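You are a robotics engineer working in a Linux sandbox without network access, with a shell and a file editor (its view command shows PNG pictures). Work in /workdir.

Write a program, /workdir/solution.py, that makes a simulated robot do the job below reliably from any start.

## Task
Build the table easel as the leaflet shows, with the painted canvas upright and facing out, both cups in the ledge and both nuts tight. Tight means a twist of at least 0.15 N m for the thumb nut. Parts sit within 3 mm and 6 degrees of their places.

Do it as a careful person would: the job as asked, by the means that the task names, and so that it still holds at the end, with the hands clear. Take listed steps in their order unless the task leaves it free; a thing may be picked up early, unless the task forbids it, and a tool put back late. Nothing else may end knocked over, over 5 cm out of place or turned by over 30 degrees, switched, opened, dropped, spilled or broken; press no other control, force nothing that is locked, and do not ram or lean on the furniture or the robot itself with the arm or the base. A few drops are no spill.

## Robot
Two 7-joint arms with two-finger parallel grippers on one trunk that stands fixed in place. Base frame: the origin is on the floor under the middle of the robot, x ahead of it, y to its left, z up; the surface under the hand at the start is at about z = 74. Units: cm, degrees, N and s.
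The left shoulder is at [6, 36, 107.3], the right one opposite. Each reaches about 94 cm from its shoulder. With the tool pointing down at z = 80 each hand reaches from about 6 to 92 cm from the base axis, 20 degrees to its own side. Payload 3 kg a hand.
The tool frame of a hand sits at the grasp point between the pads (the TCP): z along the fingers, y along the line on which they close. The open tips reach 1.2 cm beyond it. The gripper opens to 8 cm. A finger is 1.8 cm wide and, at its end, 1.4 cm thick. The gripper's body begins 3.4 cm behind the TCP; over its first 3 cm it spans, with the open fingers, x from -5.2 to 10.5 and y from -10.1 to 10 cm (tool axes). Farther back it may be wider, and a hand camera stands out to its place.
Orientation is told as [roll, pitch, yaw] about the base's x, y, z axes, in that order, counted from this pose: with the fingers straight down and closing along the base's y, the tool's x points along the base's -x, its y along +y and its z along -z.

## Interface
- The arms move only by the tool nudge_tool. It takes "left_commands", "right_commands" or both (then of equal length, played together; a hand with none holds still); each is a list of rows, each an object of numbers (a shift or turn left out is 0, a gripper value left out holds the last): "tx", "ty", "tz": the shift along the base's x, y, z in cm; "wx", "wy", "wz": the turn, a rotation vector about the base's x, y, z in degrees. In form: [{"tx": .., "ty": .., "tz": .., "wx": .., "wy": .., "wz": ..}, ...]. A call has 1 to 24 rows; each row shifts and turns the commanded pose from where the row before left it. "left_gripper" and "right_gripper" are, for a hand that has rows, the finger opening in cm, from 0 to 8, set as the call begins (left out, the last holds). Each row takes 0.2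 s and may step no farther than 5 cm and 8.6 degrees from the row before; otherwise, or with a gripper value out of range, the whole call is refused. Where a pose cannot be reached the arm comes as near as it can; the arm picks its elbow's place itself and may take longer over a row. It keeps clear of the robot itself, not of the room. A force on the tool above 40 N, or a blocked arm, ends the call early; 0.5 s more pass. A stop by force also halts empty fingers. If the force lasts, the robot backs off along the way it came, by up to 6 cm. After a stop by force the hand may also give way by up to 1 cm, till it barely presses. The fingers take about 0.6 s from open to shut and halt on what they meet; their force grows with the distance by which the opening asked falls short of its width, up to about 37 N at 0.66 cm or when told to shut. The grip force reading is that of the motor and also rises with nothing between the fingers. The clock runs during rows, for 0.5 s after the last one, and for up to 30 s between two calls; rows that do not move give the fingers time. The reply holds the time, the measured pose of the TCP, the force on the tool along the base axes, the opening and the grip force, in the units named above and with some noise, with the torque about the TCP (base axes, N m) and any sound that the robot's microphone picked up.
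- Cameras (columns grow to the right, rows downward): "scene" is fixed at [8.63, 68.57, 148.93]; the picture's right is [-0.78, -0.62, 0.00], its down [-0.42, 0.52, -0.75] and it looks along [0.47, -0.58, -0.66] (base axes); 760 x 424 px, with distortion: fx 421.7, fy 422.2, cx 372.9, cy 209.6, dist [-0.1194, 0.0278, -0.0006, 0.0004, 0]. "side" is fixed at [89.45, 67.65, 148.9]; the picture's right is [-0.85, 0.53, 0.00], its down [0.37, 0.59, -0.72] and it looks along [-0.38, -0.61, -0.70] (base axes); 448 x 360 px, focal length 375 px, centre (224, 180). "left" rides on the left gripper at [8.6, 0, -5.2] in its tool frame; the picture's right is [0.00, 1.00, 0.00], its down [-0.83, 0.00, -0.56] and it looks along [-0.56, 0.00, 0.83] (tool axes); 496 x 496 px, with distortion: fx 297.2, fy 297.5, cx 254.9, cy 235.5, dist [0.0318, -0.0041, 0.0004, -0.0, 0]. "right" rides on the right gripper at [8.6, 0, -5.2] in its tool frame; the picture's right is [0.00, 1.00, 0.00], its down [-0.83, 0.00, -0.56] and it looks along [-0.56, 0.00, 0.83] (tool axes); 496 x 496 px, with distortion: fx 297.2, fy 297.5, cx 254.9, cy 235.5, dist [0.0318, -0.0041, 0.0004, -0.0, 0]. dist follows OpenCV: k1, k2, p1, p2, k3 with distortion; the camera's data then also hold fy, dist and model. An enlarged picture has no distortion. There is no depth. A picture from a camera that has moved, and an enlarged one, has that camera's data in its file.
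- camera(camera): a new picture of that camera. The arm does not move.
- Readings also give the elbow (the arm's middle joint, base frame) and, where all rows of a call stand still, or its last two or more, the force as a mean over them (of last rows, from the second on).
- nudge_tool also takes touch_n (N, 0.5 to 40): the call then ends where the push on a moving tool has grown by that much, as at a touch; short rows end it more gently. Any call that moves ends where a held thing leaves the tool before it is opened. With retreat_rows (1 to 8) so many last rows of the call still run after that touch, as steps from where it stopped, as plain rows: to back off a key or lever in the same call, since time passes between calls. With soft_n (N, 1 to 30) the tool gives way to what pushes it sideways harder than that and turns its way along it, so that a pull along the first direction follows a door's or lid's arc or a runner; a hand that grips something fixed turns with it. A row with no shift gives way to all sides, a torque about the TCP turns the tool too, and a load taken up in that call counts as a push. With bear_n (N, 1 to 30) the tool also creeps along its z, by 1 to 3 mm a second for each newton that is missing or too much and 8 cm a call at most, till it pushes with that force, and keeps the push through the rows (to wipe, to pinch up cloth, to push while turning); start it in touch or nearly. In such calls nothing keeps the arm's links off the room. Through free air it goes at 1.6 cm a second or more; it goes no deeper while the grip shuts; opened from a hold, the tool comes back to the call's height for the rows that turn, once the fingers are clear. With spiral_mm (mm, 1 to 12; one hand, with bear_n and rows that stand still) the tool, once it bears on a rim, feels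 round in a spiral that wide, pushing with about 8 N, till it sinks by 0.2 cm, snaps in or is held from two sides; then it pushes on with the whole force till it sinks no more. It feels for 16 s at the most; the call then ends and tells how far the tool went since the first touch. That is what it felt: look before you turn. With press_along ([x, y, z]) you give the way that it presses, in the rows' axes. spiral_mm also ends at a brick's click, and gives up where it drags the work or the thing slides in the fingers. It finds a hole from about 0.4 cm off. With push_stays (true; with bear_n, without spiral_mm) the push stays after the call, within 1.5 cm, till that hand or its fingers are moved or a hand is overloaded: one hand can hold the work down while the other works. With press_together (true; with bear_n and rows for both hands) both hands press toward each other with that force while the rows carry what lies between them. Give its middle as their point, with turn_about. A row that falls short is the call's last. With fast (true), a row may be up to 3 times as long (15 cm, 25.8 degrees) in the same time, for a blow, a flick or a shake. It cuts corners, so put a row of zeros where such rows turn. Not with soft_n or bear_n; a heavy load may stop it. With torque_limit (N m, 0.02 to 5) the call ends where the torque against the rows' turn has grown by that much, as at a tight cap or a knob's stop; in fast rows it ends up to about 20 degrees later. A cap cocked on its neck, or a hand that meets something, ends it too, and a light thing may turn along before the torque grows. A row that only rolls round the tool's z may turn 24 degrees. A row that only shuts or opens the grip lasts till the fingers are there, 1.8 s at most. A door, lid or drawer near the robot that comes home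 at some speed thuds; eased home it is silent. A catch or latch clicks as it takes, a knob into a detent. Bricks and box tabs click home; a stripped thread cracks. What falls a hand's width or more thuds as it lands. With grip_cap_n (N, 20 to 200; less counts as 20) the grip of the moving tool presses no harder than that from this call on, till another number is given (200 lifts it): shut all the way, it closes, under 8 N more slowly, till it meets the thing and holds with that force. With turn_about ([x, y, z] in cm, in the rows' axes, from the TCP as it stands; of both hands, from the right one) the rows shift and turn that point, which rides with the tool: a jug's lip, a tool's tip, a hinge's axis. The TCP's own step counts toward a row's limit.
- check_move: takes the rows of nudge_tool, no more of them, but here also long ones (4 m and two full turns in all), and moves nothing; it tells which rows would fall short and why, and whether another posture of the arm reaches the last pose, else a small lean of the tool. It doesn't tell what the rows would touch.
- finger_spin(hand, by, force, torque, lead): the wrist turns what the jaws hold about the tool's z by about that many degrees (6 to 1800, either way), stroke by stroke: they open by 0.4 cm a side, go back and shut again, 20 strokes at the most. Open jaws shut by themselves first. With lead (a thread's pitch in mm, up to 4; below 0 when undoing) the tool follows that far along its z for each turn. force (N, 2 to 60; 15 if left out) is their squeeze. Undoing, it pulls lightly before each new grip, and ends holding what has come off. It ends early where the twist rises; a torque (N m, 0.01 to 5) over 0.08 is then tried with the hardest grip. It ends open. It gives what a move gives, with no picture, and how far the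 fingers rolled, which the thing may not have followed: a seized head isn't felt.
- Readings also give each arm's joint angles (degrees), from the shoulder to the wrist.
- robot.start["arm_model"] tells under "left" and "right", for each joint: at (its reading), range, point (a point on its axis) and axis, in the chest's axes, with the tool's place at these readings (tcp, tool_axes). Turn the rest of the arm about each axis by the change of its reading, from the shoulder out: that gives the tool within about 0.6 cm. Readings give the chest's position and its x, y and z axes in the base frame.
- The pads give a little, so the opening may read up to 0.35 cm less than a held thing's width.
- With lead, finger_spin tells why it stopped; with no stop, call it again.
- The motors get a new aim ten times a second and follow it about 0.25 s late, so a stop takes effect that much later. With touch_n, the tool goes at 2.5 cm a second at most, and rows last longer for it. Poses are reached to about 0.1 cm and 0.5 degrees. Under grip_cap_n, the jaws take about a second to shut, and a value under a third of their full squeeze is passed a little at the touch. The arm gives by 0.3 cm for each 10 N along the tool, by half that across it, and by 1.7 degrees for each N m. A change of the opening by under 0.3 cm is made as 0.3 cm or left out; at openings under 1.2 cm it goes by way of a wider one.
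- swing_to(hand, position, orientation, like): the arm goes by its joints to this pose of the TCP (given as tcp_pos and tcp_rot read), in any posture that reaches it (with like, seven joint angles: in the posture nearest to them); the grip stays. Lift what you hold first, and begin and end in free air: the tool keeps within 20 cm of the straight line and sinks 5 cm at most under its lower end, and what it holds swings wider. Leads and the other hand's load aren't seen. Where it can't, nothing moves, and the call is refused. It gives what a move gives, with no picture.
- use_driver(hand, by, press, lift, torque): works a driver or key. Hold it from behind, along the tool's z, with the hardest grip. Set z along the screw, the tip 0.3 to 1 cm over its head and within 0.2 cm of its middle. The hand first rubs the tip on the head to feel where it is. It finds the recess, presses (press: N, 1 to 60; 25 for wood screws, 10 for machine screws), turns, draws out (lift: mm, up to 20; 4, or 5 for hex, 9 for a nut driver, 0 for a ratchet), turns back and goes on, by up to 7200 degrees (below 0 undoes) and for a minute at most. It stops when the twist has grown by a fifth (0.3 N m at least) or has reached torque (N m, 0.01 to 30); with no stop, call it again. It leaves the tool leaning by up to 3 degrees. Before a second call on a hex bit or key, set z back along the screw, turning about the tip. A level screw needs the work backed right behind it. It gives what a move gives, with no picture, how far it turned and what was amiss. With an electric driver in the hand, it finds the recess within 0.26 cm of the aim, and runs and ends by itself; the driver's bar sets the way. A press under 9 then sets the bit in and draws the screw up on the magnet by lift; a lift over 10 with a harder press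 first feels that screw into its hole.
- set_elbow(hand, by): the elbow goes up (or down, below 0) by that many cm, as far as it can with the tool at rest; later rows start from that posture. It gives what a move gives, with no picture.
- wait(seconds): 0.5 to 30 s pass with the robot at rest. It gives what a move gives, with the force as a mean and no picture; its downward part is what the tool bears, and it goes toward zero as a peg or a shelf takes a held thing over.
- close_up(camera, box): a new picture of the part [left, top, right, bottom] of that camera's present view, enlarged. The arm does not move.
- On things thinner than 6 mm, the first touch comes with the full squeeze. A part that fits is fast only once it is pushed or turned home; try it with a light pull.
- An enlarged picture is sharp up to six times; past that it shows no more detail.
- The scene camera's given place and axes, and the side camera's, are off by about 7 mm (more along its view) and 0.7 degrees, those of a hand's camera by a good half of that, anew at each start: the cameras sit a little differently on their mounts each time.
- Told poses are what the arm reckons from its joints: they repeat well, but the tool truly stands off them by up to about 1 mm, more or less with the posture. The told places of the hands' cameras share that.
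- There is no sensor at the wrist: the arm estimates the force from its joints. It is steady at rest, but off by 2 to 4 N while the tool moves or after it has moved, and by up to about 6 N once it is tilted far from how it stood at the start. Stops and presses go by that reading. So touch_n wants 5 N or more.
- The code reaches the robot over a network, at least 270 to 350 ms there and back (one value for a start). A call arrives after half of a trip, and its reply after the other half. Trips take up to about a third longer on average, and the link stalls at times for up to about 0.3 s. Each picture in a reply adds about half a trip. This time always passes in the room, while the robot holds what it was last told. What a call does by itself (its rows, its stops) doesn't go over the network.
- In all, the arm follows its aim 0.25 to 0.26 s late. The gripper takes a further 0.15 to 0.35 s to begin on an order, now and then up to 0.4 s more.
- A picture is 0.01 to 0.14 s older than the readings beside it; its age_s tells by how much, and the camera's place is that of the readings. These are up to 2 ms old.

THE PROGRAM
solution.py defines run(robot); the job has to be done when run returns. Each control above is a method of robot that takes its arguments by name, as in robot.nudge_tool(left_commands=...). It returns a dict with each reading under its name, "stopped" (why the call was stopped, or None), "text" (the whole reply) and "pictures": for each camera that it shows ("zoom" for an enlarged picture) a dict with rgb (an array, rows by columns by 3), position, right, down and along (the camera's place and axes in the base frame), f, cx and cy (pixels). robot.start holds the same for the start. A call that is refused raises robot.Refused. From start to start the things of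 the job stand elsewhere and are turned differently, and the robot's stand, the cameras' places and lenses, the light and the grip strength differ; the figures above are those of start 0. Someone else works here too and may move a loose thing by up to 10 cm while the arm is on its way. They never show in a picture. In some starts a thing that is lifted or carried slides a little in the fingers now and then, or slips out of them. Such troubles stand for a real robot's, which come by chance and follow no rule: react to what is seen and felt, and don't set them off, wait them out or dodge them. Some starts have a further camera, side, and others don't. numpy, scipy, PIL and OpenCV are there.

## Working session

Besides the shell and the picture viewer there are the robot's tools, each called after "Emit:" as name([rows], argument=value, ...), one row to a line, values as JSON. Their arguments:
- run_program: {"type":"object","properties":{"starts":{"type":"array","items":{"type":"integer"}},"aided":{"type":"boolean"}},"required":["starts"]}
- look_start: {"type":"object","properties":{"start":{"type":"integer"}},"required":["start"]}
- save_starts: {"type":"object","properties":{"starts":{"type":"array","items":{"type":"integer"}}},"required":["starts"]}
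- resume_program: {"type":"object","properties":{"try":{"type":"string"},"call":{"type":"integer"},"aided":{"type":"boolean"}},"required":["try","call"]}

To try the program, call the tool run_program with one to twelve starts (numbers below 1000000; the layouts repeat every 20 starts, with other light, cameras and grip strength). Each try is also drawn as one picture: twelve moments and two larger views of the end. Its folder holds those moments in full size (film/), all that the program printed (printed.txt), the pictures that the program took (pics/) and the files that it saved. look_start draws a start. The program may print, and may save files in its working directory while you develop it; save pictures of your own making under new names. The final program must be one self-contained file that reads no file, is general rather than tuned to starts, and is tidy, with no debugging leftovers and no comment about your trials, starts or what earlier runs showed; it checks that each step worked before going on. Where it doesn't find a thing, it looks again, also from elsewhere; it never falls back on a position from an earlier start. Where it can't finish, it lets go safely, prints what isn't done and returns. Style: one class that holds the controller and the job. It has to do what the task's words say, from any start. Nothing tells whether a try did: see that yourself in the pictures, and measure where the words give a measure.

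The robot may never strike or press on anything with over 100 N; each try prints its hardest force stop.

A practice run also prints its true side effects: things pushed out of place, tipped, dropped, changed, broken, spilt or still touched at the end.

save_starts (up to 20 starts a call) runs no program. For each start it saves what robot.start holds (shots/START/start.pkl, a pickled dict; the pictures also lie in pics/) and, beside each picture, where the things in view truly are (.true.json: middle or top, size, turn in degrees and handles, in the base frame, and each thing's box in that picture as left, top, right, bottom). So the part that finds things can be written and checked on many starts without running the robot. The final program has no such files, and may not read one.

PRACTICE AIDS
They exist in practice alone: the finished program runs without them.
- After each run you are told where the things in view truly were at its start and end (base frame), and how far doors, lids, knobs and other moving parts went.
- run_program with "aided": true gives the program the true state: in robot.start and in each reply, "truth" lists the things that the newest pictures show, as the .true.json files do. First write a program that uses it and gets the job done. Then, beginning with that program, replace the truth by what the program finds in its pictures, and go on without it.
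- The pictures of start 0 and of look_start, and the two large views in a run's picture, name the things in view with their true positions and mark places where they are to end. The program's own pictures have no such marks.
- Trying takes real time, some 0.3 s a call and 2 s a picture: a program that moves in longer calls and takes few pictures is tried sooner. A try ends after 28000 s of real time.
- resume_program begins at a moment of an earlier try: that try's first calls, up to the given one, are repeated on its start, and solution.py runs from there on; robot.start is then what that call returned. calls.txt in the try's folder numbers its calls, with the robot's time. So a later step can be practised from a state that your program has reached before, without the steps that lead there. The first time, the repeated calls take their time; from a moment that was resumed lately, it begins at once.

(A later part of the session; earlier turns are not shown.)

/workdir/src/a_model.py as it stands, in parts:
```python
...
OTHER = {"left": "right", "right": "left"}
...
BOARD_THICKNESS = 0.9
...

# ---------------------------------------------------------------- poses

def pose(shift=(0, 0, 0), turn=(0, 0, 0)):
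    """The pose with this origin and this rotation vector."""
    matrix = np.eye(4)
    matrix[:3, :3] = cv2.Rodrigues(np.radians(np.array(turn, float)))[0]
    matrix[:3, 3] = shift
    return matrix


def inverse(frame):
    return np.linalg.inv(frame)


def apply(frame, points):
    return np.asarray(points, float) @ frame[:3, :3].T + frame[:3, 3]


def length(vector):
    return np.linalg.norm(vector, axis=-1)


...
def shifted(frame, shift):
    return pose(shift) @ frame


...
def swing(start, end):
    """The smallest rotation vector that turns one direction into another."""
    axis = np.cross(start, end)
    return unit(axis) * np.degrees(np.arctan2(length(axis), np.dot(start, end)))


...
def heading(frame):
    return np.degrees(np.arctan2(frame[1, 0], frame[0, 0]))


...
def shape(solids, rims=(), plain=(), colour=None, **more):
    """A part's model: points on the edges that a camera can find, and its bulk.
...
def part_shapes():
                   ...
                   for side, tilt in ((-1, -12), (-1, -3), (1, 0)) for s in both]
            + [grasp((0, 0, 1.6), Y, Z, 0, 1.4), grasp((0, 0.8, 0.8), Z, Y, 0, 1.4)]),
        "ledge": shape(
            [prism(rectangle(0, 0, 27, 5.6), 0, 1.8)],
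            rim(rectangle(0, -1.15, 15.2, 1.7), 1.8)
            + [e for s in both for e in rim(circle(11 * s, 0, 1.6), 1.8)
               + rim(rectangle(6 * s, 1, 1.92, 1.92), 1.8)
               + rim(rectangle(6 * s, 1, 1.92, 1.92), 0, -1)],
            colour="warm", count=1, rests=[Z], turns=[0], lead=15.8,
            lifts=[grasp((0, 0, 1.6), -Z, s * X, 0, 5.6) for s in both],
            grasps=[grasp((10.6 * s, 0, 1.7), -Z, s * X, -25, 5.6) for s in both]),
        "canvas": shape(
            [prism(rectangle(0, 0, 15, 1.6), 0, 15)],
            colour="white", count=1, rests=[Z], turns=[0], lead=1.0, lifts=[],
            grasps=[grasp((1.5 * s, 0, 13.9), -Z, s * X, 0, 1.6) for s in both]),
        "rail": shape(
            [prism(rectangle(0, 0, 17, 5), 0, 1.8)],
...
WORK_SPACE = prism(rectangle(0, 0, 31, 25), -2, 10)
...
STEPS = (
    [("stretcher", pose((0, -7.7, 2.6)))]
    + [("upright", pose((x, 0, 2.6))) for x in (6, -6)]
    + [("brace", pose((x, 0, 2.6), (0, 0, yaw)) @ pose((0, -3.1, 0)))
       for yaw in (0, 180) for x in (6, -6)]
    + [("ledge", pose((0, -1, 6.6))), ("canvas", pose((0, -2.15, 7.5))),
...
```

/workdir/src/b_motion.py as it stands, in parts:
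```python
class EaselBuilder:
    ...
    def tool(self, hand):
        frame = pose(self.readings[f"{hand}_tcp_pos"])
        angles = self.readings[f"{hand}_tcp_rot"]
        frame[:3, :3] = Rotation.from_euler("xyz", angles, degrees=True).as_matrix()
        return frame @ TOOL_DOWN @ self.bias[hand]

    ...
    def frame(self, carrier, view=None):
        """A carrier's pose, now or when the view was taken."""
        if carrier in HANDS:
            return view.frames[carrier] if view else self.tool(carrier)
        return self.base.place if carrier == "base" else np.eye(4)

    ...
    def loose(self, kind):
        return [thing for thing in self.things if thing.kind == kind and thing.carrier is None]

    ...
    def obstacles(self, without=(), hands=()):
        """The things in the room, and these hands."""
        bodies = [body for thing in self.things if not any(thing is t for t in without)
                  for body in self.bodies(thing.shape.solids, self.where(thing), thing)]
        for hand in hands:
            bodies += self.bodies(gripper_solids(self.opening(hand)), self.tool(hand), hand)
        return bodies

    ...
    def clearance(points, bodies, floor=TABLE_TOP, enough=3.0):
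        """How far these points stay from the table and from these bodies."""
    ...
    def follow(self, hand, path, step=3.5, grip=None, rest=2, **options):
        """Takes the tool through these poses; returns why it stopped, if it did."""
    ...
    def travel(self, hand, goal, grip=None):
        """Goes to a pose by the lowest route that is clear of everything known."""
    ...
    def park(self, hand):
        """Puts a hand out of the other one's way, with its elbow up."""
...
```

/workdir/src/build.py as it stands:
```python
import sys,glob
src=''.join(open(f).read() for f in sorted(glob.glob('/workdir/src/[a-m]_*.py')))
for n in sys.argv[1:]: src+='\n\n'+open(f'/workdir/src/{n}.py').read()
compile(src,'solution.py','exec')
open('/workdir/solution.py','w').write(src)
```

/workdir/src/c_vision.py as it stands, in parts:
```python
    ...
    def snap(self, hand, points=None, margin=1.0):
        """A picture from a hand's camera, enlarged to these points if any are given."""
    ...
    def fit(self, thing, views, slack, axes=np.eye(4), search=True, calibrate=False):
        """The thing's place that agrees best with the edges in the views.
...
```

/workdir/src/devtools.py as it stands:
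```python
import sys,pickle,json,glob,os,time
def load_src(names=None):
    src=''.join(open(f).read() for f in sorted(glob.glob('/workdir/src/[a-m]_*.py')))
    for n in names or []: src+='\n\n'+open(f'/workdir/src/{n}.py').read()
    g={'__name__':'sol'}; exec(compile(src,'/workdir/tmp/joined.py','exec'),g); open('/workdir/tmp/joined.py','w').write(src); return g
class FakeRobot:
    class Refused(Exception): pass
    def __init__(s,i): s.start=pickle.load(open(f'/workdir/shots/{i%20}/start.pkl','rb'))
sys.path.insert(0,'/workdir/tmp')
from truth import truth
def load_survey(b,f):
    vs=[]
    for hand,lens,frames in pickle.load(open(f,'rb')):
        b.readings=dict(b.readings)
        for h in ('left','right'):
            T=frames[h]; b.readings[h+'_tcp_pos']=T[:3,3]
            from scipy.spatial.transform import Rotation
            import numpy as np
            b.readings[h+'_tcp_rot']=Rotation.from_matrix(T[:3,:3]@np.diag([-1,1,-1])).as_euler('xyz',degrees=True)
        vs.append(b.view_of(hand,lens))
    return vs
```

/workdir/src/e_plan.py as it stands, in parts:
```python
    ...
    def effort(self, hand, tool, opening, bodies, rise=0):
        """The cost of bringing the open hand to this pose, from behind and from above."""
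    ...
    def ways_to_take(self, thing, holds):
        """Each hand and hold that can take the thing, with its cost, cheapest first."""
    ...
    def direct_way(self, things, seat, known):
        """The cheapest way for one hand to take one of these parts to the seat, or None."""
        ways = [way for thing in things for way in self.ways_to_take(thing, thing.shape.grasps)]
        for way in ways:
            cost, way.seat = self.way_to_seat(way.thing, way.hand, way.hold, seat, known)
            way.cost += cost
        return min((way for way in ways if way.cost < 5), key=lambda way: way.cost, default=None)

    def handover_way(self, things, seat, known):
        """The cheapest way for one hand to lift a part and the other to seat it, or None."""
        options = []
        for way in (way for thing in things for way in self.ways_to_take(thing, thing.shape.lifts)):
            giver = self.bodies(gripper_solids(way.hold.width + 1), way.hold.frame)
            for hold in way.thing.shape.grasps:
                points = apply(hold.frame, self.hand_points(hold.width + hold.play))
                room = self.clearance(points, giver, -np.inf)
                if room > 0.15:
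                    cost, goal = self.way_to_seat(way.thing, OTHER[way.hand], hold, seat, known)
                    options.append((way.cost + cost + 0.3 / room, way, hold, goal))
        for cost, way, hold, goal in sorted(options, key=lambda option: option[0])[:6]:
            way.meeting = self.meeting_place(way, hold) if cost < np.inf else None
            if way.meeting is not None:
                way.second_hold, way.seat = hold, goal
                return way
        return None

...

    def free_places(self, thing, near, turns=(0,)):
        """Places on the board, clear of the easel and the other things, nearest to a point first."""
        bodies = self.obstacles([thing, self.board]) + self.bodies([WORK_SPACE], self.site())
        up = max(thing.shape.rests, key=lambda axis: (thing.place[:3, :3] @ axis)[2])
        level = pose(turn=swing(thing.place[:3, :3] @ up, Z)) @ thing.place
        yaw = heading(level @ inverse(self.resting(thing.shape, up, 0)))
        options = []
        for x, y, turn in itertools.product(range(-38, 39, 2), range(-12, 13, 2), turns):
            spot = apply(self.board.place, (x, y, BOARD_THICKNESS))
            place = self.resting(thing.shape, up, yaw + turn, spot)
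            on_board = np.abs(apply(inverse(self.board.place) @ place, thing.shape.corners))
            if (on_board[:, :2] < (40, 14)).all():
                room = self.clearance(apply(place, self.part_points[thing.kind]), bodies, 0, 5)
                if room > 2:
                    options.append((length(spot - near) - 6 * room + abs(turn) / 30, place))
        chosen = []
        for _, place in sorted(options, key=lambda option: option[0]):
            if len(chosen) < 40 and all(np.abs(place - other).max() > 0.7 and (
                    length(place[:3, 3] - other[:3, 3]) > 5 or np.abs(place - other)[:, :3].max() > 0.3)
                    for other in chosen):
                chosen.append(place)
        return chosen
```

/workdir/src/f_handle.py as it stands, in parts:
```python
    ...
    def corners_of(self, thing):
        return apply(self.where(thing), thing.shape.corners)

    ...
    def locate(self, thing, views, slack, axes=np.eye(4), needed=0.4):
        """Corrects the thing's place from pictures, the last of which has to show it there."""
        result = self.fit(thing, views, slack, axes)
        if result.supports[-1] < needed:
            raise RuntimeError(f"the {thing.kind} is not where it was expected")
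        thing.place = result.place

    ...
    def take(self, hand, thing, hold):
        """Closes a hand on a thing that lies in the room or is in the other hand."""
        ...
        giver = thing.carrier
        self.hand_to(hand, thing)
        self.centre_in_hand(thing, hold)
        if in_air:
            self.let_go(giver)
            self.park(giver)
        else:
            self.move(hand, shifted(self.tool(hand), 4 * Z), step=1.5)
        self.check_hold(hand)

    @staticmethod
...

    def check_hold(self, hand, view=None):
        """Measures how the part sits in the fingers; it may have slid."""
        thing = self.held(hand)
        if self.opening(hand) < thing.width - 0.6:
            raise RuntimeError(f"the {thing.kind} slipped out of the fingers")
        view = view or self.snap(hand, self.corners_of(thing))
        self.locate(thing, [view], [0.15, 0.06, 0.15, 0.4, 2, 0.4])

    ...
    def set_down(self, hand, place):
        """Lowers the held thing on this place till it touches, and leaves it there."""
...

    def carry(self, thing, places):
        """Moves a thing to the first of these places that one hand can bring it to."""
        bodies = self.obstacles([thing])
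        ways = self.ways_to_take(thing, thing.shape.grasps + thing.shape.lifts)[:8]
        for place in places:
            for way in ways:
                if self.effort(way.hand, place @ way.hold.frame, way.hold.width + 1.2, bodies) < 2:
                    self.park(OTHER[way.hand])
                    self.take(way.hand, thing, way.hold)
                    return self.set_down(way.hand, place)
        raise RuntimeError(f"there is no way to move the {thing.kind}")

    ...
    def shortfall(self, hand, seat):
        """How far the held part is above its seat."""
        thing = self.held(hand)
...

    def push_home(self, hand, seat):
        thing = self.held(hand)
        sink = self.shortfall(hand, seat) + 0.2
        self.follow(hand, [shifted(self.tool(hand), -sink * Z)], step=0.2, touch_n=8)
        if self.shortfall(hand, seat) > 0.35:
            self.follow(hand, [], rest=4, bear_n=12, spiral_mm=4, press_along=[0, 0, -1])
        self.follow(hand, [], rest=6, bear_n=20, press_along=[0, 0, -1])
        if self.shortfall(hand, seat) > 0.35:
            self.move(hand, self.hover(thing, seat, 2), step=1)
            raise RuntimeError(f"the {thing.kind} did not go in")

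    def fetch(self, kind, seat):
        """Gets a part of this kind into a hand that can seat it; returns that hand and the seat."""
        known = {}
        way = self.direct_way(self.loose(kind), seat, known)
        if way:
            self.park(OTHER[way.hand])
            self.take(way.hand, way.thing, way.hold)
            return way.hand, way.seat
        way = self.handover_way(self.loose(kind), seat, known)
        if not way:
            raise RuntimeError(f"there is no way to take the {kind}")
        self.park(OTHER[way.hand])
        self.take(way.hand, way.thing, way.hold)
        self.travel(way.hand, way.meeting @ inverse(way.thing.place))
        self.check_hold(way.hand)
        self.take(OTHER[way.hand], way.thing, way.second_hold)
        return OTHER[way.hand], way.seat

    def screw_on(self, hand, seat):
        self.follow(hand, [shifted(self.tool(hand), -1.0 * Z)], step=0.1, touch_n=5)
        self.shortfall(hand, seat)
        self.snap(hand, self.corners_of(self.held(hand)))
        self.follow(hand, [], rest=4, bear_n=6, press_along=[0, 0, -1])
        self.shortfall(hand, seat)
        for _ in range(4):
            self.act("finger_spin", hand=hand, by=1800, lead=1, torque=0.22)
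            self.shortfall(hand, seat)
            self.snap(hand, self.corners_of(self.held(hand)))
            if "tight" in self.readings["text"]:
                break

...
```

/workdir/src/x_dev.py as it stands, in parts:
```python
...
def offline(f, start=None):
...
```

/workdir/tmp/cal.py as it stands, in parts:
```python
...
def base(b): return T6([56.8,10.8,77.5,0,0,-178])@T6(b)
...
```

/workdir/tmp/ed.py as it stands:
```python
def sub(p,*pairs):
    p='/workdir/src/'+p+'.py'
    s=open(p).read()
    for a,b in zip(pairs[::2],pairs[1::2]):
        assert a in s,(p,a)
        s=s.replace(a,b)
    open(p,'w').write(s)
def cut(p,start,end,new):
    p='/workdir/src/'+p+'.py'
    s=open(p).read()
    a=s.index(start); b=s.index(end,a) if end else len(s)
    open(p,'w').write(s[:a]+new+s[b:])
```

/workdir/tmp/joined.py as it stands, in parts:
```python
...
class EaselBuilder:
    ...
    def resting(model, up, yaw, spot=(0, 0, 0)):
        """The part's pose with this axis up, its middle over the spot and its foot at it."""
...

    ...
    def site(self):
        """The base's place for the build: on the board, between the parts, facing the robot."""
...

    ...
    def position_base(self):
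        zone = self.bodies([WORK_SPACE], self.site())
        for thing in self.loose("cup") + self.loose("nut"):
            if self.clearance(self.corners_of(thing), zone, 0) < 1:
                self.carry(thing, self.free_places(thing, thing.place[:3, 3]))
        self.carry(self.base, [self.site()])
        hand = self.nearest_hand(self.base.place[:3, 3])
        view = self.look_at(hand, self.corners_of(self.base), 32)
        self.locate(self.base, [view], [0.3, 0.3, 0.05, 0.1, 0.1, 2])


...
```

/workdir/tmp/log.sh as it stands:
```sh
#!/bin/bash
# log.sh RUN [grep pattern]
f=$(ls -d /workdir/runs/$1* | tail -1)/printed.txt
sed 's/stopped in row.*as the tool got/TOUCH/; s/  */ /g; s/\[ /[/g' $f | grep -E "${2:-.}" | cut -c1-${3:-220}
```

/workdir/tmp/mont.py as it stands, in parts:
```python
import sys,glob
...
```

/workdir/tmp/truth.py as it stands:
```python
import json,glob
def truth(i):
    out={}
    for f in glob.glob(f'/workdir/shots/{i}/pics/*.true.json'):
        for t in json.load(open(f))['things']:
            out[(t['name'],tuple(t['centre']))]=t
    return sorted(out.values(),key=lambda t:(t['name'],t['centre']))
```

View /workdir/start0/pics/000_scene.png

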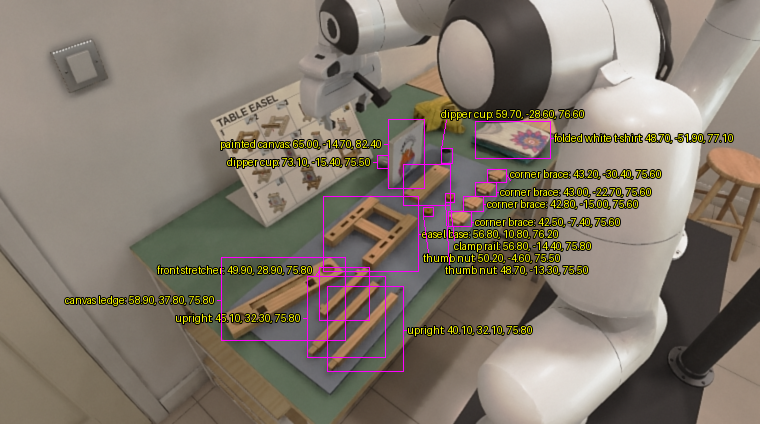

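```bash
cd /workdir && ls runs/016_start10 runs/015_start10 | head -80; python3 - <<'E'
import sys; sys.path.insert(0,'tmp')
from truth import truth
for t in truth(0): print({k:v for k,v in t.items() if k!='box'})
E
```

```text
runs/015_start10:
calls.txt
film
film.png
o019.png
o039.png
o057.png
o060.png
o062.png
o067.png
o070.png
o077.png
o079.png
o084.png
o087.png
o094.png
o096.png
o101.png
o104.png
o111.png
o118.png
o120.png
o125.png
o129.png
o132.png
o134.png
o143.png
o147.png
o149.png
o151.png
o165.png
o167.png
o172.png
o175.png
o177.png
o179.png
o190.png
o192.png
o197.png
o201.png
o203.png
o205.png
o217.png
o219.png
o224.png
o227.png
o231.png
o233.png
o242.png
o246.png
o248.png
o250.png
o266.png
o268.png
o273.png
o276.png
o280.png
o282.png
o292.png
o296.png
o298.png
o300.png
o313.png
o315.png
o320.png
o324.png
o327.png
o329.png
o338.png
o342.png
o344.png
o346.png
o361.png
o363.png
o368.png
o372.png
o375.png
o377.png
o386.png
o390.png
{'name': 'canvas ledge', 'centre': [58.9, 37.8, 75.8], 'size': [27.0, 5.6, 1.8], 'yaw': 76.0, 'tilt': 0, 'foot_top_z': [74.9, 76.7]}
{'name': 'clamp rail', 'centre': [56.8, -14.4, 75.8], 'size': [17.0, 5.0, 1.8], 'yaw': -88.0, 'tilt': 0, 'foot_top_z': [74.9, 76.7]}
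{'name': 'corner brace', 'centre': [42.5, -7.4, 75.6], 'size': [1.4, 4.3, 5.0], 'yaw': -109.0, 'tilt': 90, 'foot_top_z': [74.9, 76.3]}
{'name': 'corner brace', 'centre': [42.8, -15.0, 75.6], 'size': [1.4, 4.3, 5.0], 'yaw': -109.0, 'tilt': 90, 'foot_top_z': [74.9, 76.3]}
{'name': 'corner brace', 'centre': [43.0, -22.7, 75.6], 'size': [1.4, 4.3, 5.0], 'yaw': -109.0, 'tilt': 90, 'foot_top_z': [74.9, 76.3]}
{'name': 'corner brace', 'centre': [43.2, -30.4, 75.6], 'size': [1.4, 4.3, 5.0], 'yaw': -109.0, 'tilt': 90, 'foot_top_z': [74.9, 76.3]}
{'name': 'dipper cup', 'centre': [59.7, -28.6, 76.6], 'size': [3.0, 3.0, 3.4], 'yaw': 96.0, 'tilt': 0, 'foot_top_z': [74.9, 78.3]}
{'name': 'dipper cup', 'centre': [73.1, -15.4, 75.5], 'size': [3.0, 3.0, 3.4], 'yaw': 96.0, 'tilt': 90, 'foot_top_z': [73.8, 77.1]}
{'name': 'easel base', 'centre': [56.8, 10.8, 76.2], 'size': [15.0, 19.0, 2.6], 'yaw': -178.0, 'tilt': 0, 'foot_top_z': [74.9, 77.5]}
{'name': 'folded white t-shirt', 'centre': [48.7, -51.9, 77.1], 'size': [18.9, 22.9, 2.1], 'yaw': -89.0, 'tilt': 0, 'foot_top_z': [76.1, 78.2]}
{'name': 'front stretcher', 'centre': [49.9, 28.9, 75.8], 'size': [15.0, 1.8, 2.6], 'yaw': -88.0, 'tilt': 90, 'foot_top_z': [74.9, 76.7]}
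{'name': 'painted canvas', 'centre': [65.0, -14.7, 82.4], 'size': [15.0, 1.6, 15.0], 'yaw': -88.0, 'tilt': 0, 'foot_top_z': [74.9, 89.9]}
{'name': 'thumb nut', 'centre': [48.7, -13.3, 75.5], 'size': [2.5, 2.4, 1.2], 'yaw': -3.0, 'tilt': 0, 'foot_top_z': [74.9, 76.1]}
{'name': 'thumb nut', 'centre': [50.2, -4.6, 75.5], 'size': [2.5, 2.4, 1.2], 'yaw': 57.0, 'tilt': 0, 'foot_top_z': [74.9, 76.1]}
{'name': 'upright', 'centre': [40.1, 32.1, 75.8], 'size': [1.8, 1.8, 24.2], 'yaw': -147.0, 'tilt': 90, 'foot_top_z': [74.9, 76.7]}
{'name': 'upright', 'centre': [45.1, 32.3, 75.8], 'size': [1.8, 1.8, 24.2], 'yaw': -147.0, 'tilt': 90, 'foot_top_z': [74.9, 76.7]}
```

```bash
cd /workdir && PYTHONPATH=tmp python3 - <<'E'
from ed import *
sub('e_plan','''                if room > 0.15:
''','''                if room > 0.15 and hold.frame[:3, 2] @ way.hold.frame[:3, 2] < 0.7:
''')
cut('e_plan','    def free_places',None,'''    def free_places(self, thing, near, turns=(0,)):
        """Places on the board, clear of the easel and the other things, nearest to a point first."""
        bodies = self.obstacles([thing, self.board]) + self.bodies([WORK_SPACE], self.site())
        up = max(thing.shape.rests, key=lambda axis: (thing.place[:3, :3] @ axis)[2])
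        level = pose(turn=swing(thing.place[:3, :3] @ up, Z)) @ thing.place
        yaw = heading(level @ inverse(self.resting(thing.shape, up, 0)))
        options = []
        for x, y, turn in itertools.product(range(-38, 39, 2), range(-12, 13, 2), turns):
            spot = apply(self.board.place, (x, y, BOARD_THICKNESS))
            place = self.resting(thing.shape, up, yaw + turn, spot)
            on_board = np.abs(apply(inverse(self.board.place) @ place, thing.shape.corners))
            if (on_board[:, :2] < (40, 14)).all():
                room = self.clearance(apply(place, self.part_points[thing.kind]), bodies, 0, 5)
                if room > 2:
                    options.append((length(spot - near) - 6 * room + abs(turn) / 30, turn, place))
        chosen = []
        for _, turn, place in sorted(options, key=lambda option: option[0]):
            if all(turn != t or length(place[:3, 3] - p[:3, 3]) > 5 for t, p in chosen):
                chosen.append((turn, place))
                yield place

    def way_to_carry(self, thing, places, useful=lambda: True):
        """A way for one hand to move a thing to the first of these places that is of use."""
        bodies, lying = self.obstacles([thing]), thing.place
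        ways = self.ways_to_take(thing, thing.shape.lifts + thing.shape.grasps)[:8]
        for place in places if ways else ():
            for way in ways:
                if self.effort(way.hand, place @ way.hold.frame, way.hold.width + 1.2, bodies) < 2:
                    thing.place = way.place = place
                    good = useful()
                    thing.place = lying
                    if good:
                        return way
                    break
        return None

    def staging_way(self, things, seat, known, plan):
        """A way to move one of these parts to where the plan finds a cheap way on to the seat."""
        for limit, thing in itertools.product((2, 5), things):
            turns = [0] if thing.place[2, 2] > 0.9 and len(thing.shape.turns) > 4 else range(-135, 181, 45)
            near = (thing.place[:3, 3] + apply(self.base.place, seat[:3, 3] * [3, 0, 0])) / 2
            places = itertools.islice(self.free_places(thing, near, turns), 60)
            way = self.way_to_carry(thing, places, lambda: getattr(
                plan([thing], seat, known), "cost", np.inf) < limit)
            if way:
                return way
        return None
''')
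cut('f_handle','    def carry','    # ---------','''    def carry(self, way):
        """Moves a thing to another place on the board."""
        if not way:
            raise RuntimeError("a part can't be moved to where it is needed")
        self.park(OTHER[way.hand])
        self.take(way.hand, way.thing, way.hold)
        self.set_down(way.hand, way.place)

''')
cut('f_handle','    def fetch','    def screw_on','''    def fetch(self, kind, seat):
        """Gets a part of this kind into a hand that can seat it; returns that hand and the seat."""
        known, things = {}, self.loose(kind)
        way = self.direct_way(things, seat, known) or self.handover_way(things, seat, known)
        if not way:
            self.carry(self.staging_way(things, seat, known, self.direct_way)
                       or self.staging_way(things, seat, known, self.handover_way))
            return self.fetch(kind, seat)
        self.park(OTHER[way.hand])
        self.take(way.hand, way.thing, way.hold)
        if not hasattr(way, "meeting"):
            return way.hand, way.seat
        self.travel(way.hand, way.meeting @ inverse(way.thing.place))
        self.check_hold(way.hand)
        self.take(OTHER[way.hand], way.thing, way.second_hold)
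        return OTHER[way.hand], way.seat

''')
sub('g_job','''                self.carry(thing, self.free_places(thing, thing.place[:3, 3]))
        self.carry(self.base, [self.site()])''','''                self.carry(self.way_to_carry(thing, self.free_places(thing, thing.place[:3, 3])))
        self.carry(self.way_to_carry(self.base, [self.site()]))''')
E
cat > tmp/t11.py <<'E'
import sys; sys.path.insert(0,'src')
from devtools import *
globals().update(load_src(['x_dev']))
b=offline('runs/015_start10/state_7.pkl')
kind,seat=STEPS[7]; known={}
t=time.time(); print(b.direct_way(b.loose(kind),seat,known), time.time()-t)
w=b.staging_way(b.loose(kind),seat,known,b.direct_way); print(w.hand,w.place,w.thing.place,time.time()-t)
E
python3 tmp/t11.py; python3 tmp/plan.py runs/015_start10/state_7.pkl 7 7
```

```text
None 0.2875235080718994
left [[-0.94  0.34  0.   57.79]
 [-0.34 -0.94  0.   43.91]
 [ 0.    0.    1.   74.87]
 [ 0.    0.    0.    1.  ]] [[ 0.42 -0.9   0.1  73.52]
 [ 0.9   0.43 -0.   39.12]
 [-0.04  0.09  1.   74.83]
 [ 0.    0.    0.    1.  ]] 3.337631940841675
7 ledge NONE
   left z [ 0.09  0.38 -0.92] {'board': 0.26, 'base': 0.54} [ 28.  44. -20. 106. -18.  33.  92.] 0.25 inf inf
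   left z [-0.27 -0.38 -0.88] {'board': 0.6} None inf inf inf
   left z [-0.1  0.  -1. ] {'board': 0.64} [-2. 50. -0. 89. -0. 47. 62.] 0.00 0.00 0.14
   left z [-0.1  0.  -1. ] {'board': 0.64} [  -2.   50.   -0.   89.   -0.   47. -118.] 0.00 0.00 0.14
   right z [ 0.09  0.38 -0.92] {'board': 0.26, 'base': 0.54} None inf inf inf
   right z [-0.27 -0.38 -0.88] {'board': 0.6} None inf inf inf
   right z [-0.1  0.  -1. ] {'board': 0.64} None inf inf inf
   right z [-0.1  0.  -1. ] {'board': 0.64} None inf inf inf
  place
   left z [ 0.01 -0.42 -0.91] {} [ -13.   16.   22.  141.   45.   27. -122.] 1.05 1.20 1.69
   left z [-0.    0.42 -0.91] {} [ 91.  51. -57. 110.  26.  58. 113.] 1.25 1.40 inf
   right z [ 0.01 -0.42 -0.91] {} None inf inf inf
   right z [-0.    0.42 -0.91] {} [ 14.  32.  26. 122.  25.  16. -79.] 0.40 0.54 1.03
8 canvas right 1.98 [ 69.62 -10.08] [0. 0. 0.] 0.3s
9 rail right 0.56 [61.4  -9.65] [0. 0. 0.] 0.3s
10 nut left 1.91 [ 54.07 -12.11] [0. 0. 0.] 2.4s
11 nut right 2.27 [53.99 -6.13] [0. 0. 0.] 1.6s
```

```bash
cd /workdir && echo '{"verbose":2,"first":7,"last":10,"state":"/workdir/runs/015_start10/state_7.pkl"}' > tmp/dev.json && python3 src/build.py x_dev x_run1
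```

```text
(no output)
```

Emit:
resume_program(try="runs/015_start10", call=402)

```text
start 10: the program ran to its end; ended at 901 s after 39 calls; force stops 0; side effects: easel ledge is still touched; picture: runs/017_start10/film.png
truly, at the start (base frame, cm): easel base middle [60.1, 12.1, 76.2], turned -90.0 degrees; front stretcher middle [55.6, 34.0, 75.8], turned -90.0 degrees; upright middle [45.9, 37.5, 75.8], turned -155.0 degrees; corner brace middle [47.4, -2.0, 75.6], turned -110.0 degrees; corner brace middle [47.4, -9.7, 75.6], turned -110.0 degrees; upright middle [50.9, 37.5, 75.8], turned -155.0 degrees; corner brace middle [47.5, -17.4, 75.6], turned -110.0 degrees; corner brace middle [47.5, -25.1, 75.6], turned -110.0 degrees; canvas ledge middle [73.7, 39.2, 75.7], turned 65.0 degrees; painted canvas middle [69.7, -9.9, 82.4], turned -90.0 degrees; clamp rail middle [61.5, -9.4, 75.8], turned -90.0 degrees; dipper cup middle [75.9, 5.8, 75.7], turned 18.0 degrees; dipper cup middle [39.0, 8.6, 75.5], turned 93.0 degrees; thumb nut middle [47.6, 5.9, 75.5], turned -43.0 degrees; thumb nut middle [55.4, 0.4, 75.5], turned -7.0 degrees; long grey parts board middle [58.1, 12.1, 75.0], turned -90.0 degrees
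truly, at the end (base frame, cm): easel base middle [53.6, 14.9, 76.2], turned -89.0 degrees; front stretcher middle [46.0, 14.8, 77.8], turned 91.0 degrees; upright middle [53.6, 20.3, 88.0], turned -179.0 degrees; corner brace middle [56.7, 20.9, 79.0], turned -89.0 degrees; corner brace middle [56.9, 8.9, 79.0], turned -90.0 degrees; upright middle [53.7, 8.9, 88.0], turned -90.0 degrees; corner brace middle [50.4, 20.9, 79.0], turned 90.0 degrees; corner brace middle [50.5, 8.8, 79.0], turned 90.0 degrees; canvas ledge middle [52.7, 15.5, 102.8], turned -89.0 degrees; painted canvas middle [69.7, -9.9, 82.4], turned -90.0 degrees; clamp rail middle [61.5, -9.4, 75.8], turned -90.0 degrees; dipper cup middle [75.9, 5.8, 75.7], turned 18.0 degrees; dipper cup middle [39.0, 8.6, 75.5], turned 93.0 degrees; thumb nut middle [54.2, -11.9, 75.5], turned -45.0 degrees; thumb nut middle [54.2, -6.1, 75.5], turned -8.0 degrees; long grey parts board middle [58.1, 12.1, 75.0], turned -90.0 degrees
ledge left at [73.7 39.1 76.4] z [-0.1  0.  -1. ] x [ 0.42  0.9  -0.04]
[406]   fit ledge@None v406 sup [1.] n=160 d [0.04 0.08 0.07] [ 0.1 -0.1  0. ] sd [0.   0.   0.01]
[408]   fit ledge@None v408 sup [1. 1.] n=317 d [-0.01 -0.   -0.01] [ 0.   0.1 -0. ] sd [0.   0.   0.01]
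[410]   nudge_tool left {'touch_n': 8} -> None F [0.5, -0.7, -0.7] at [73.75 39.24 76.47] op 7.2
[413]   fit ledge@left v413 sup [0.99] n=96 d [-0.01 -0.04  0.  ] [-0.  -0.1  0.3] sd [0. 0. 0.]
[417]   fit ledge@left v417 sup [1.] n=96 d [0. 0. 0.] [ 0.  0. -0.] sd [0. 0. 0.]
[419]   nudge_tool left {'touch_n': 5} -> stopped in row 7 (left hand): the force on the tool changed by as much as was asked; the commanded pose now lies on the row's line, as far along as the tool got F [0.7, -0.8, -0.1] at [57.75 43.98 76.57] op 5.6
[422] take ledge left at [67.8 47.6 76.6] z [-0.4  -0.14 -0.91] x [ 0.85  0.31 -0.42]
[426]   fit ledge@None v426 sup [0.99] n=231 d [0.03 0.06 0.01] [-0. -0.  0.] sd [0.01 0.   0.  ]
[428]   fit ledge@None v428 sup [0.96 0.81] n=334 d [0.05 0.01 0.03] [-0.1 -0.1 -0. ] sd [0.01 0.   0.  ]
[430]   nudge_tool left {'touch_n': 8} -> None F [0.8, -0.5, -1.3] at [67.94 47.62 76.65] op 7.2
[433]   fit ledge@left v433 sup [0.99] n=41 d [-0.03 -0.01  0.01] [ 0.1  0.  -0.2] sd [0.01 0.01 0.  ]
[437]   fit ledge@left v437 sup [0.89] n=36 d [ 0.13 -0.01  0.25] [-0.2  1.4  0.1] sd [0.01 0.01 0.01]
[437]   fit base@None v437 sup [0.77] n=77 d [ 0.02  0.01 -0.  ] [0. 0. 0.] sd [0.01 0.02 0.02]
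[439]   fit ledge@left v439 sup [0.89] n=37 d [-0.2  -0.02 -0.4 ] [ 0.  -2.4  0.1] sd [0.01 0.01 0.01]
[439]   fit base@None v439 sup [0.77 0.75] n=150 d [0.01 0.   0.  ] [0. 0. 0.] sd [0.01 0.01 0.01]
[441]   fit ledge@left v441 sup [0.22] n=8 d [ 0.07 -0.02  0.47] [ 0.   2.1 -0. ] sd [0.02 0.02 0.02]
back (most recent call last):
  File "solution.py", line 1458, in run
    b.mount_part(kind, seat); b.checkpoint(str(i + 1))
    ~~~~~~~~~~~~^^^^^^^^^^^^
  File "solution.py", line 1301, in mount_part
    found = self.line_up(hand, seat)
  File "solution.py", line 1245, in line_up
    self.check_hold(hand, views[-1])
    ~~~~~~~~~~~~~~~^^^^^^^^^^^^^^^^^
  File "solution.py", line 1171, in check_hold
    self.locate(thing, [view], [0.15, 0.06, 0.15, 0.4, 2, 0.4])
    ~~~~~~~~~~~^^^^^^^^^^^^^^^^^^^^^^^^^^^^^^^^^^^^^^^^^^^^^^^^
  File "solution.py", line 1102, in locate
    raise RuntimeError(f"the {thing.kind} is not where it was expected")
RuntimeError: the ledge is not where it was expected
```

```bash
cd /workdir && python3 tmp/mont.py 3 180 560 runs/017_start10/o428.png runs/017_start10/o433.png runs/017_start10/o437.png runs/017_start10/o439.png runs/017_start10/o441.png
```

```text
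(no output)
```

View /workdir/tmp/a.png

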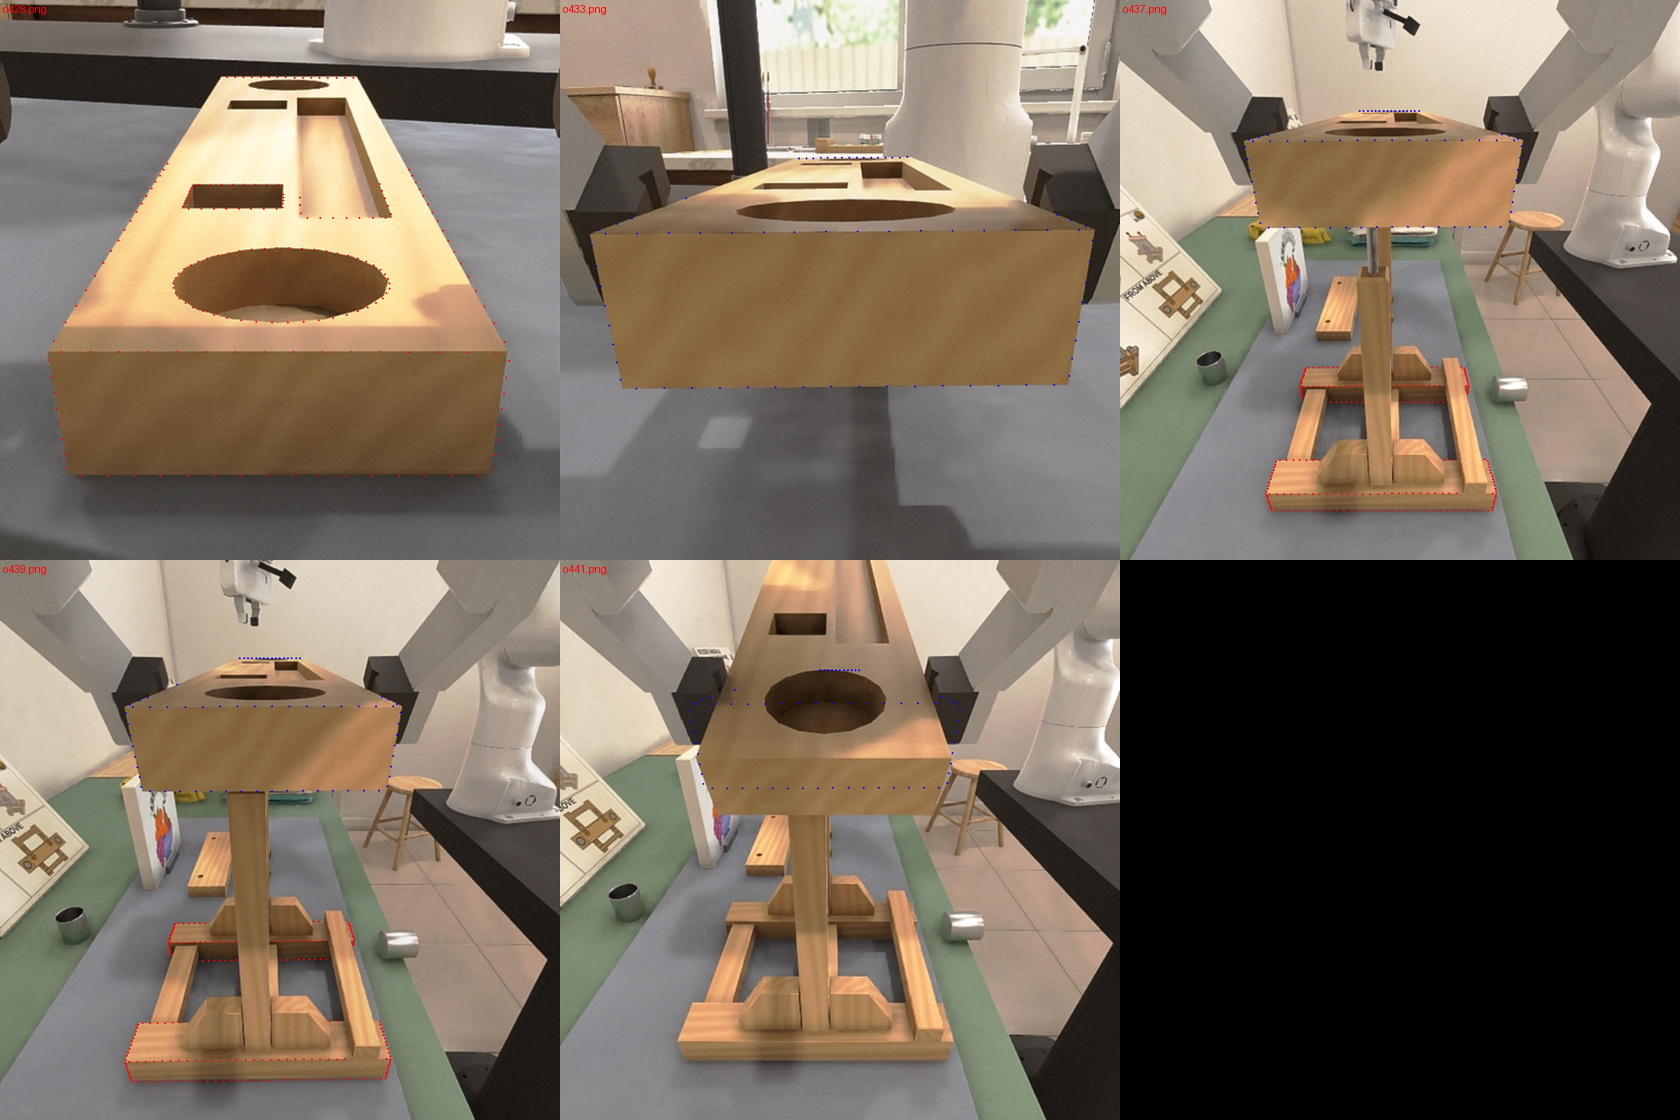

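```bash
cd /workdir && PYTHONPATH=tmp python3 - <<'E'
from ed import *
sub('a_model','lead=15.8','lead=18.5')
sub('f_handle','''        result = self.fit(thing, views, slack, axes)
        if result.supports[-1] < needed:''','''        result = self.fit(thing, views, slack, axes, search=False)
        if result.supports[-1] < 0.93:
            result = max(result, self.fit(thing, views, slack, axes), key=lambda fit: fit.found)
        if result.supports[-1] < needed:''',
'''            self.check_hold(hand, views[-1])
''','''            self.check_hold(hand)
''','''    def check_hold(self, hand, view=None):''','''    def check_hold(self, hand):''',
'''        view = view or self.snap(hand, self.corners_of(thing))''','''        view = self.snap(hand, self.corners_of(thing))''',
'''        sink = self.shortfall(hand, seat) + 0.2
        self.follow(hand, [shifted(self.tool(hand), -sink * Z)], step=0.2, touch_n=8)
''','''        while self.shortfall(hand, seat) > 4:
            if self.follow(hand, [shifted(self.tool(hand), -3 * Z)], step=0.3, touch_n=8):
                break
            self.check_hold(hand)
        sink = self.shortfall(hand, seat) + 0.2
        self.follow(hand, [shifted(self.tool(hand), -sink * Z)], step=0.2, touch_n=8)
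''')
E
python3 src/build.py x_dev x_run1
```

```text
(no output)
```

Emit:
resume_program(try="runs/015_start10", call=402)

```text
start 10: the program ran to its end; ended at 967 s after 75 calls; force stops 0; side effects: easel canvas is still touched; picture: runs/018_start10/film.png
truly, at the start (base frame, cm): easel base middle [60.1, 12.1, 76.2], turned -90.0 degrees; front stretcher middle [55.6, 34.0, 75.8], turned -90.0 degrees; upright middle [45.9, 37.5, 75.8], turned -155.0 degrees; corner brace middle [47.4, -2.0, 75.6], turned -110.0 degrees; corner brace middle [47.4, -9.7, 75.6], turned -110.0 degrees; upright middle [50.9, 37.5, 75.8], turned -155.0 degrees; corner brace middle [47.5, -17.4, 75.6], turned -110.0 degrees; corner brace middle [47.5, -25.1, 75.6], turned -110.0 degrees; canvas ledge middle [73.7, 39.2, 75.7], turned 65.0 degrees; painted canvas middle [69.7, -9.9, 82.4], turned -90.0 degrees; clamp rail middle [61.5, -9.4, 75.8], turned -90.0 degrees; dipper cup middle [75.9, 5.8, 75.7], turned 18.0 degrees; dipper cup middle [39.0, 8.6, 75.5], turned 93.0 degrees; thumb nut middle [47.6, 5.9, 75.5], turned -43.0 degrees; thumb nut middle [55.4, 0.4, 75.5], turned -7.0 degrees; long grey parts board middle [58.1, 12.1, 75.0], turned -90.0 degrees
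truly, at the end (base frame, cm): easel base middle [53.6, 14.9, 76.2], turned -89.0 degrees; front stretcher middle [46.0, 14.8, 77.8], turned 91.0 degrees; upright middle [53.6, 21.7, 88.0], turned -179.0 degrees; corner brace middle [56.7, 20.9, 79.0], turned -89.0 degrees; corner brace middle [56.9, 8.9, 79.0], turned -90.0 degrees; upright middle [53.7, 9.7, 88.1], turned -89.0 degrees; corner brace middle [50.4, 20.8, 79.0], turned 91.0 degrees; corner brace middle [50.5, 8.8, 79.0], turned 90.0 degrees; canvas ledge middle [52.7, 15.4, 83.4], turned -89.0 degrees; painted canvas middle [69.7, -9.9, 86.4], turned -90.0 degrees; clamp rail middle [61.5, -9.4, 75.8], turned -90.0 degrees; dipper cup middle [75.9, 5.8, 75.7], turned 18.0 degrees; dipper cup middle [39.0, 8.6, 75.5], turned 93.0 degrees; thumb nut middle [54.2, -11.9, 75.5], turned -45.0 degrees; thumb nut middle [54.2, -6.1, 75.5], turned -8.0 degrees; leaflet middle [94.2, 4.5, 87.3], turned -89.0 degrees
0.95] n=38 d [ 0.   -0.01  0.  ] [0. 0. 0.] sd [0.01 0.01 0.  ]
[453]   shortfall 10.00
[454]   nudge_tool left {'touch_n': 8} -> None F [0.9, 0.0, -3.1] at [52.5  25.51 90.11] op 5.6
[455]   fit ledge@left v455 sup [0.97] n=38 d [0.   0.   0.01] [-0.  0. -0.] sd [0.01 0.01 0.  ]
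[455]   shortfall 7.03
[456]   nudge_tool left {'touch_n': 8} -> None F [0.1, 0.0, -1.9] at [52.45 25.51 87.19] op 5.6
[457]   fit ledge@left v457 sup [0.99] n=39 d [-0.    0.01  0.  ] [-0. -0. -0.] sd [0.01 0.01 0.  ]
[457]   shortfall 4.07
[458]   nudge_tool left {'touch_n': 8} -> None F [-0.4, 0.2, -1.3] at [52.51 25.54 84.16] op 5.6
[459]   fit ledge@left v459 sup [0.95] n=37 d [ 0.   -0.    0.01] [0. 0. 0.] sd [0.01 0.01 0.  ]
[459]   shortfall 1.08
[459]   shortfall 1.08
[460]   nudge_tool left {'touch_n': 8} -> stopped in row 8 (left hand): the force on the tool changed by as much as was asked; the commanded pose now lies on the row's line, as far along as the tool got F [-1.2, -0.3, -0.1] at [52.53 25.54 83.19] op 5.6
[460]   shortfall 0.11
[461]   nudge_tool left {'bear_n': 20, 'press_along': [0, 0, -1]} -> None F [-3.1, 2.1, 10.1] at [52.58 25.77 82.39] op 5.6
[461]   shortfall -0.62
[464]   fit base@None v464 sup [0.87] n=59 d [ 0.   -0.02 -0.03] [ 0.1 -0.  -0.1] sd [0.01 0.02 0.01]
[464]   fit ledge@base v464 sup [0.34] n=54 d [-0.06 -0.05  0.58] [-0.9 -0.9 -1.5] sd [0.04 0.01 0.02]
== 8 at call 464 cpu 8
[467] take canvas right at [69.6 -8.6 88.7] z [ 0. -0. -1.] x [-0.  1. -0.]
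[470]   fit canvas@None v470 sup [0.66] n=23 d [-0.02  0.1   0.02] [0.1 0.1 0. ] sd [0.1  0.01 0.01]
[470]   fit canvas@None v470 sup [1.] n=35 d [0.11 0.1  0.02] [ 0.1  0.1 -0.1] sd [0.1  0.01 0.01]
[472]   fit canvas@None v472 sup [1.   0.99] n=82 d [ 0.   -0.01  0.02] [-0.   0.1 -0. ] sd [0.02 0.01 0.01]
[474]   nudge_tool right {'touch_n': 8} -> None F [0.8, -1.8, 0.5] at [69.76 -8.43 88.77] op 3.14
[477]   fit canvas@right v477 sup [0.94] n=40 d [-0.02  0.03 -0.01] [ 0.3 -0.   0.2] sd [0.01 0.   0.02]
Traceback (most recent call last):
  File "solution.py", line 1464, in run
    b.mount_part(kind, seat); b.checkpoint(str(i + 1))
    ~~~~~~~~~~~~^^^^^^^^^^^^
  File "solution.py", line 1307, in mount_part
    found = self.line_up(hand, seat)
  File "solution.py", line 1245, in line_up
    self.travel(hand, goal)
    ~~~~~~~~~~~^^^^^^^^^^^^
  File "solution.py", line 539, in travel
    raise RuntimeError(f"the {hand} hand has no clear route")
RuntimeError: the right hand has no clear route
```

```bash
cd /workdir && tmp/log.sh 018 | sed -n 14,40p | cut -c1-170; ls runs/018_start10/o4*; python3 tmp/mont.py 3 180 560 runs/018_start10/o44[46].png runs/018_start10/o45[19].png runs/018_start10/o464.png runs/018_start10/o477.png
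```

```text
[438] fit ledge@left v438 sup [0.98] n=41 d [0.01 0.01 0.02] [-0. 0.1 -0. ] sd [0.01 0.01 0. ]
[438] fit base@None v437 sup [0.84] n=84 d [0.05 -0.01 0.01] [-0. 0. 0.1] sd [0.01 0.02 0.03]
[441] fit ledge@left v441 sup [0.98] n=41 d [-0. 0. 0.] [-0. 0. 0.] sd [0.01 0.01 0. ]
[441] fit base@None v440 sup [0.83 0.77] n=161 d [-0.01 0. 0. ] [0. 0.1 -0. ] sd [0.01 0.01 0.02]
[444] fit ledge@left v444 sup [0.91] n=38 d [0. 0. 0.] [-0. 0. -0.] sd [0.01 0.01 0. ]
[444] fit ledge@left v444 sup [0.91] n=38 d [0. 0. 0.] [-0. 0. -0.] sd [0.01 0.01 0. ]
[444] fit base@None v443 sup [0.84 0.79 0.79] n=243 d [-0. -0. 0.] [-0. 0.1 -0. ] sd [0.02 0.02 0.03]
[447] shortfall 18.93
[448] nudge_tool left {'touch_n': 8} -> None F [0.9, 0.1, -1.5] at [52.44 25.48 99.04] op 5.6
[449] fit ledge@left v449 sup [0.96] n=39 d [0. -0. 0.] [0. 0. -0.] sd [0.01 0.01 0. ]
[449] shortfall 15.93
[450] nudge_tool left {'touch_n': 8} -> None F [0.2, 0.1, -3.3] at [52.39 25.53 96.06] op 5.6
[451] fit ledge@left v451 sup [0.96] n=38 d [-0. -0.01 -0. ] [0. 0. 0.] sd [0.01 0.01 0. ]
[451] shortfall 12.99
[452] nudge_tool left {'touch_n': 8} -> None F [-0.2, 0.1, -2.6] at [52.41 25.52 93.09] op 5.6
[453] fit ledge@left v453 sup [0.95] n=38 d [0. -0.01 0. ] [0. 0. 0.] sd [0.01 0.01 0. ]
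[453] shortfall 10.00
[454] nudge_tool left {'touch_n': 8} -> None F [0.9, 0.0, -3.1] at [52.5 25.51 90.11] op 5.6
[455] fit ledge@left v455 sup [0.97] n=38 d [0. 0. 0.01] [-0. 0. -0.] sd [0.01 0.01 0. ]
[455] shortfall 7.03
[456] nudge_tool left {'touch_n': 8} -> None F [0.1, 0.0, -1.9] at [52.45 25.51 87.19] op 5.6
[457] fit ledge@left v457 sup [0.99] n=39 d [-0. 0.01 0. ] [-0. -0. -0.] sd [0.01 0.01 0. ]
[457] shortfall 4.07
[458] nudge_tool left {'touch_n': 8} -> None F [-0.4, 0.2, -1.3] at [52.51 25.54 84.16] op 5.6
[459] fit ledge@left v459 sup [0.95] n=37 d [0. -0. 0.01] [0. 0. 0.] sd [0.01 0.01 0. ]
[459] shortfall 1.08
[459] shortfall 1.08
runs/018_start10/o406.png
runs/018_start10/o408.png
runs/018_start10/o413.png
runs/018_start10/o417.png
runs/018_start10/o426.png
runs/018_start10/o428.png
runs/018_start10/o433.png
runs/018_start10/o437.png
runs/018_start10/o438.png
runs/018_start10/o440.png
runs/018_start10/o441.png
runs/018_start10/o443.png
runs/018_start10/o444.png
runs/018_start10/o449.png
runs/018_start10/o451.png
runs/018_start10/o453.png
runs/018_start10/o455.png
runs/018_start10/o457.png
runs/018_start10/o459.png
runs/018_start10/o464.png
runs/018_start10/o470.png
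runs/018_start10/o472.png
runs/018_start10/o477.png
```

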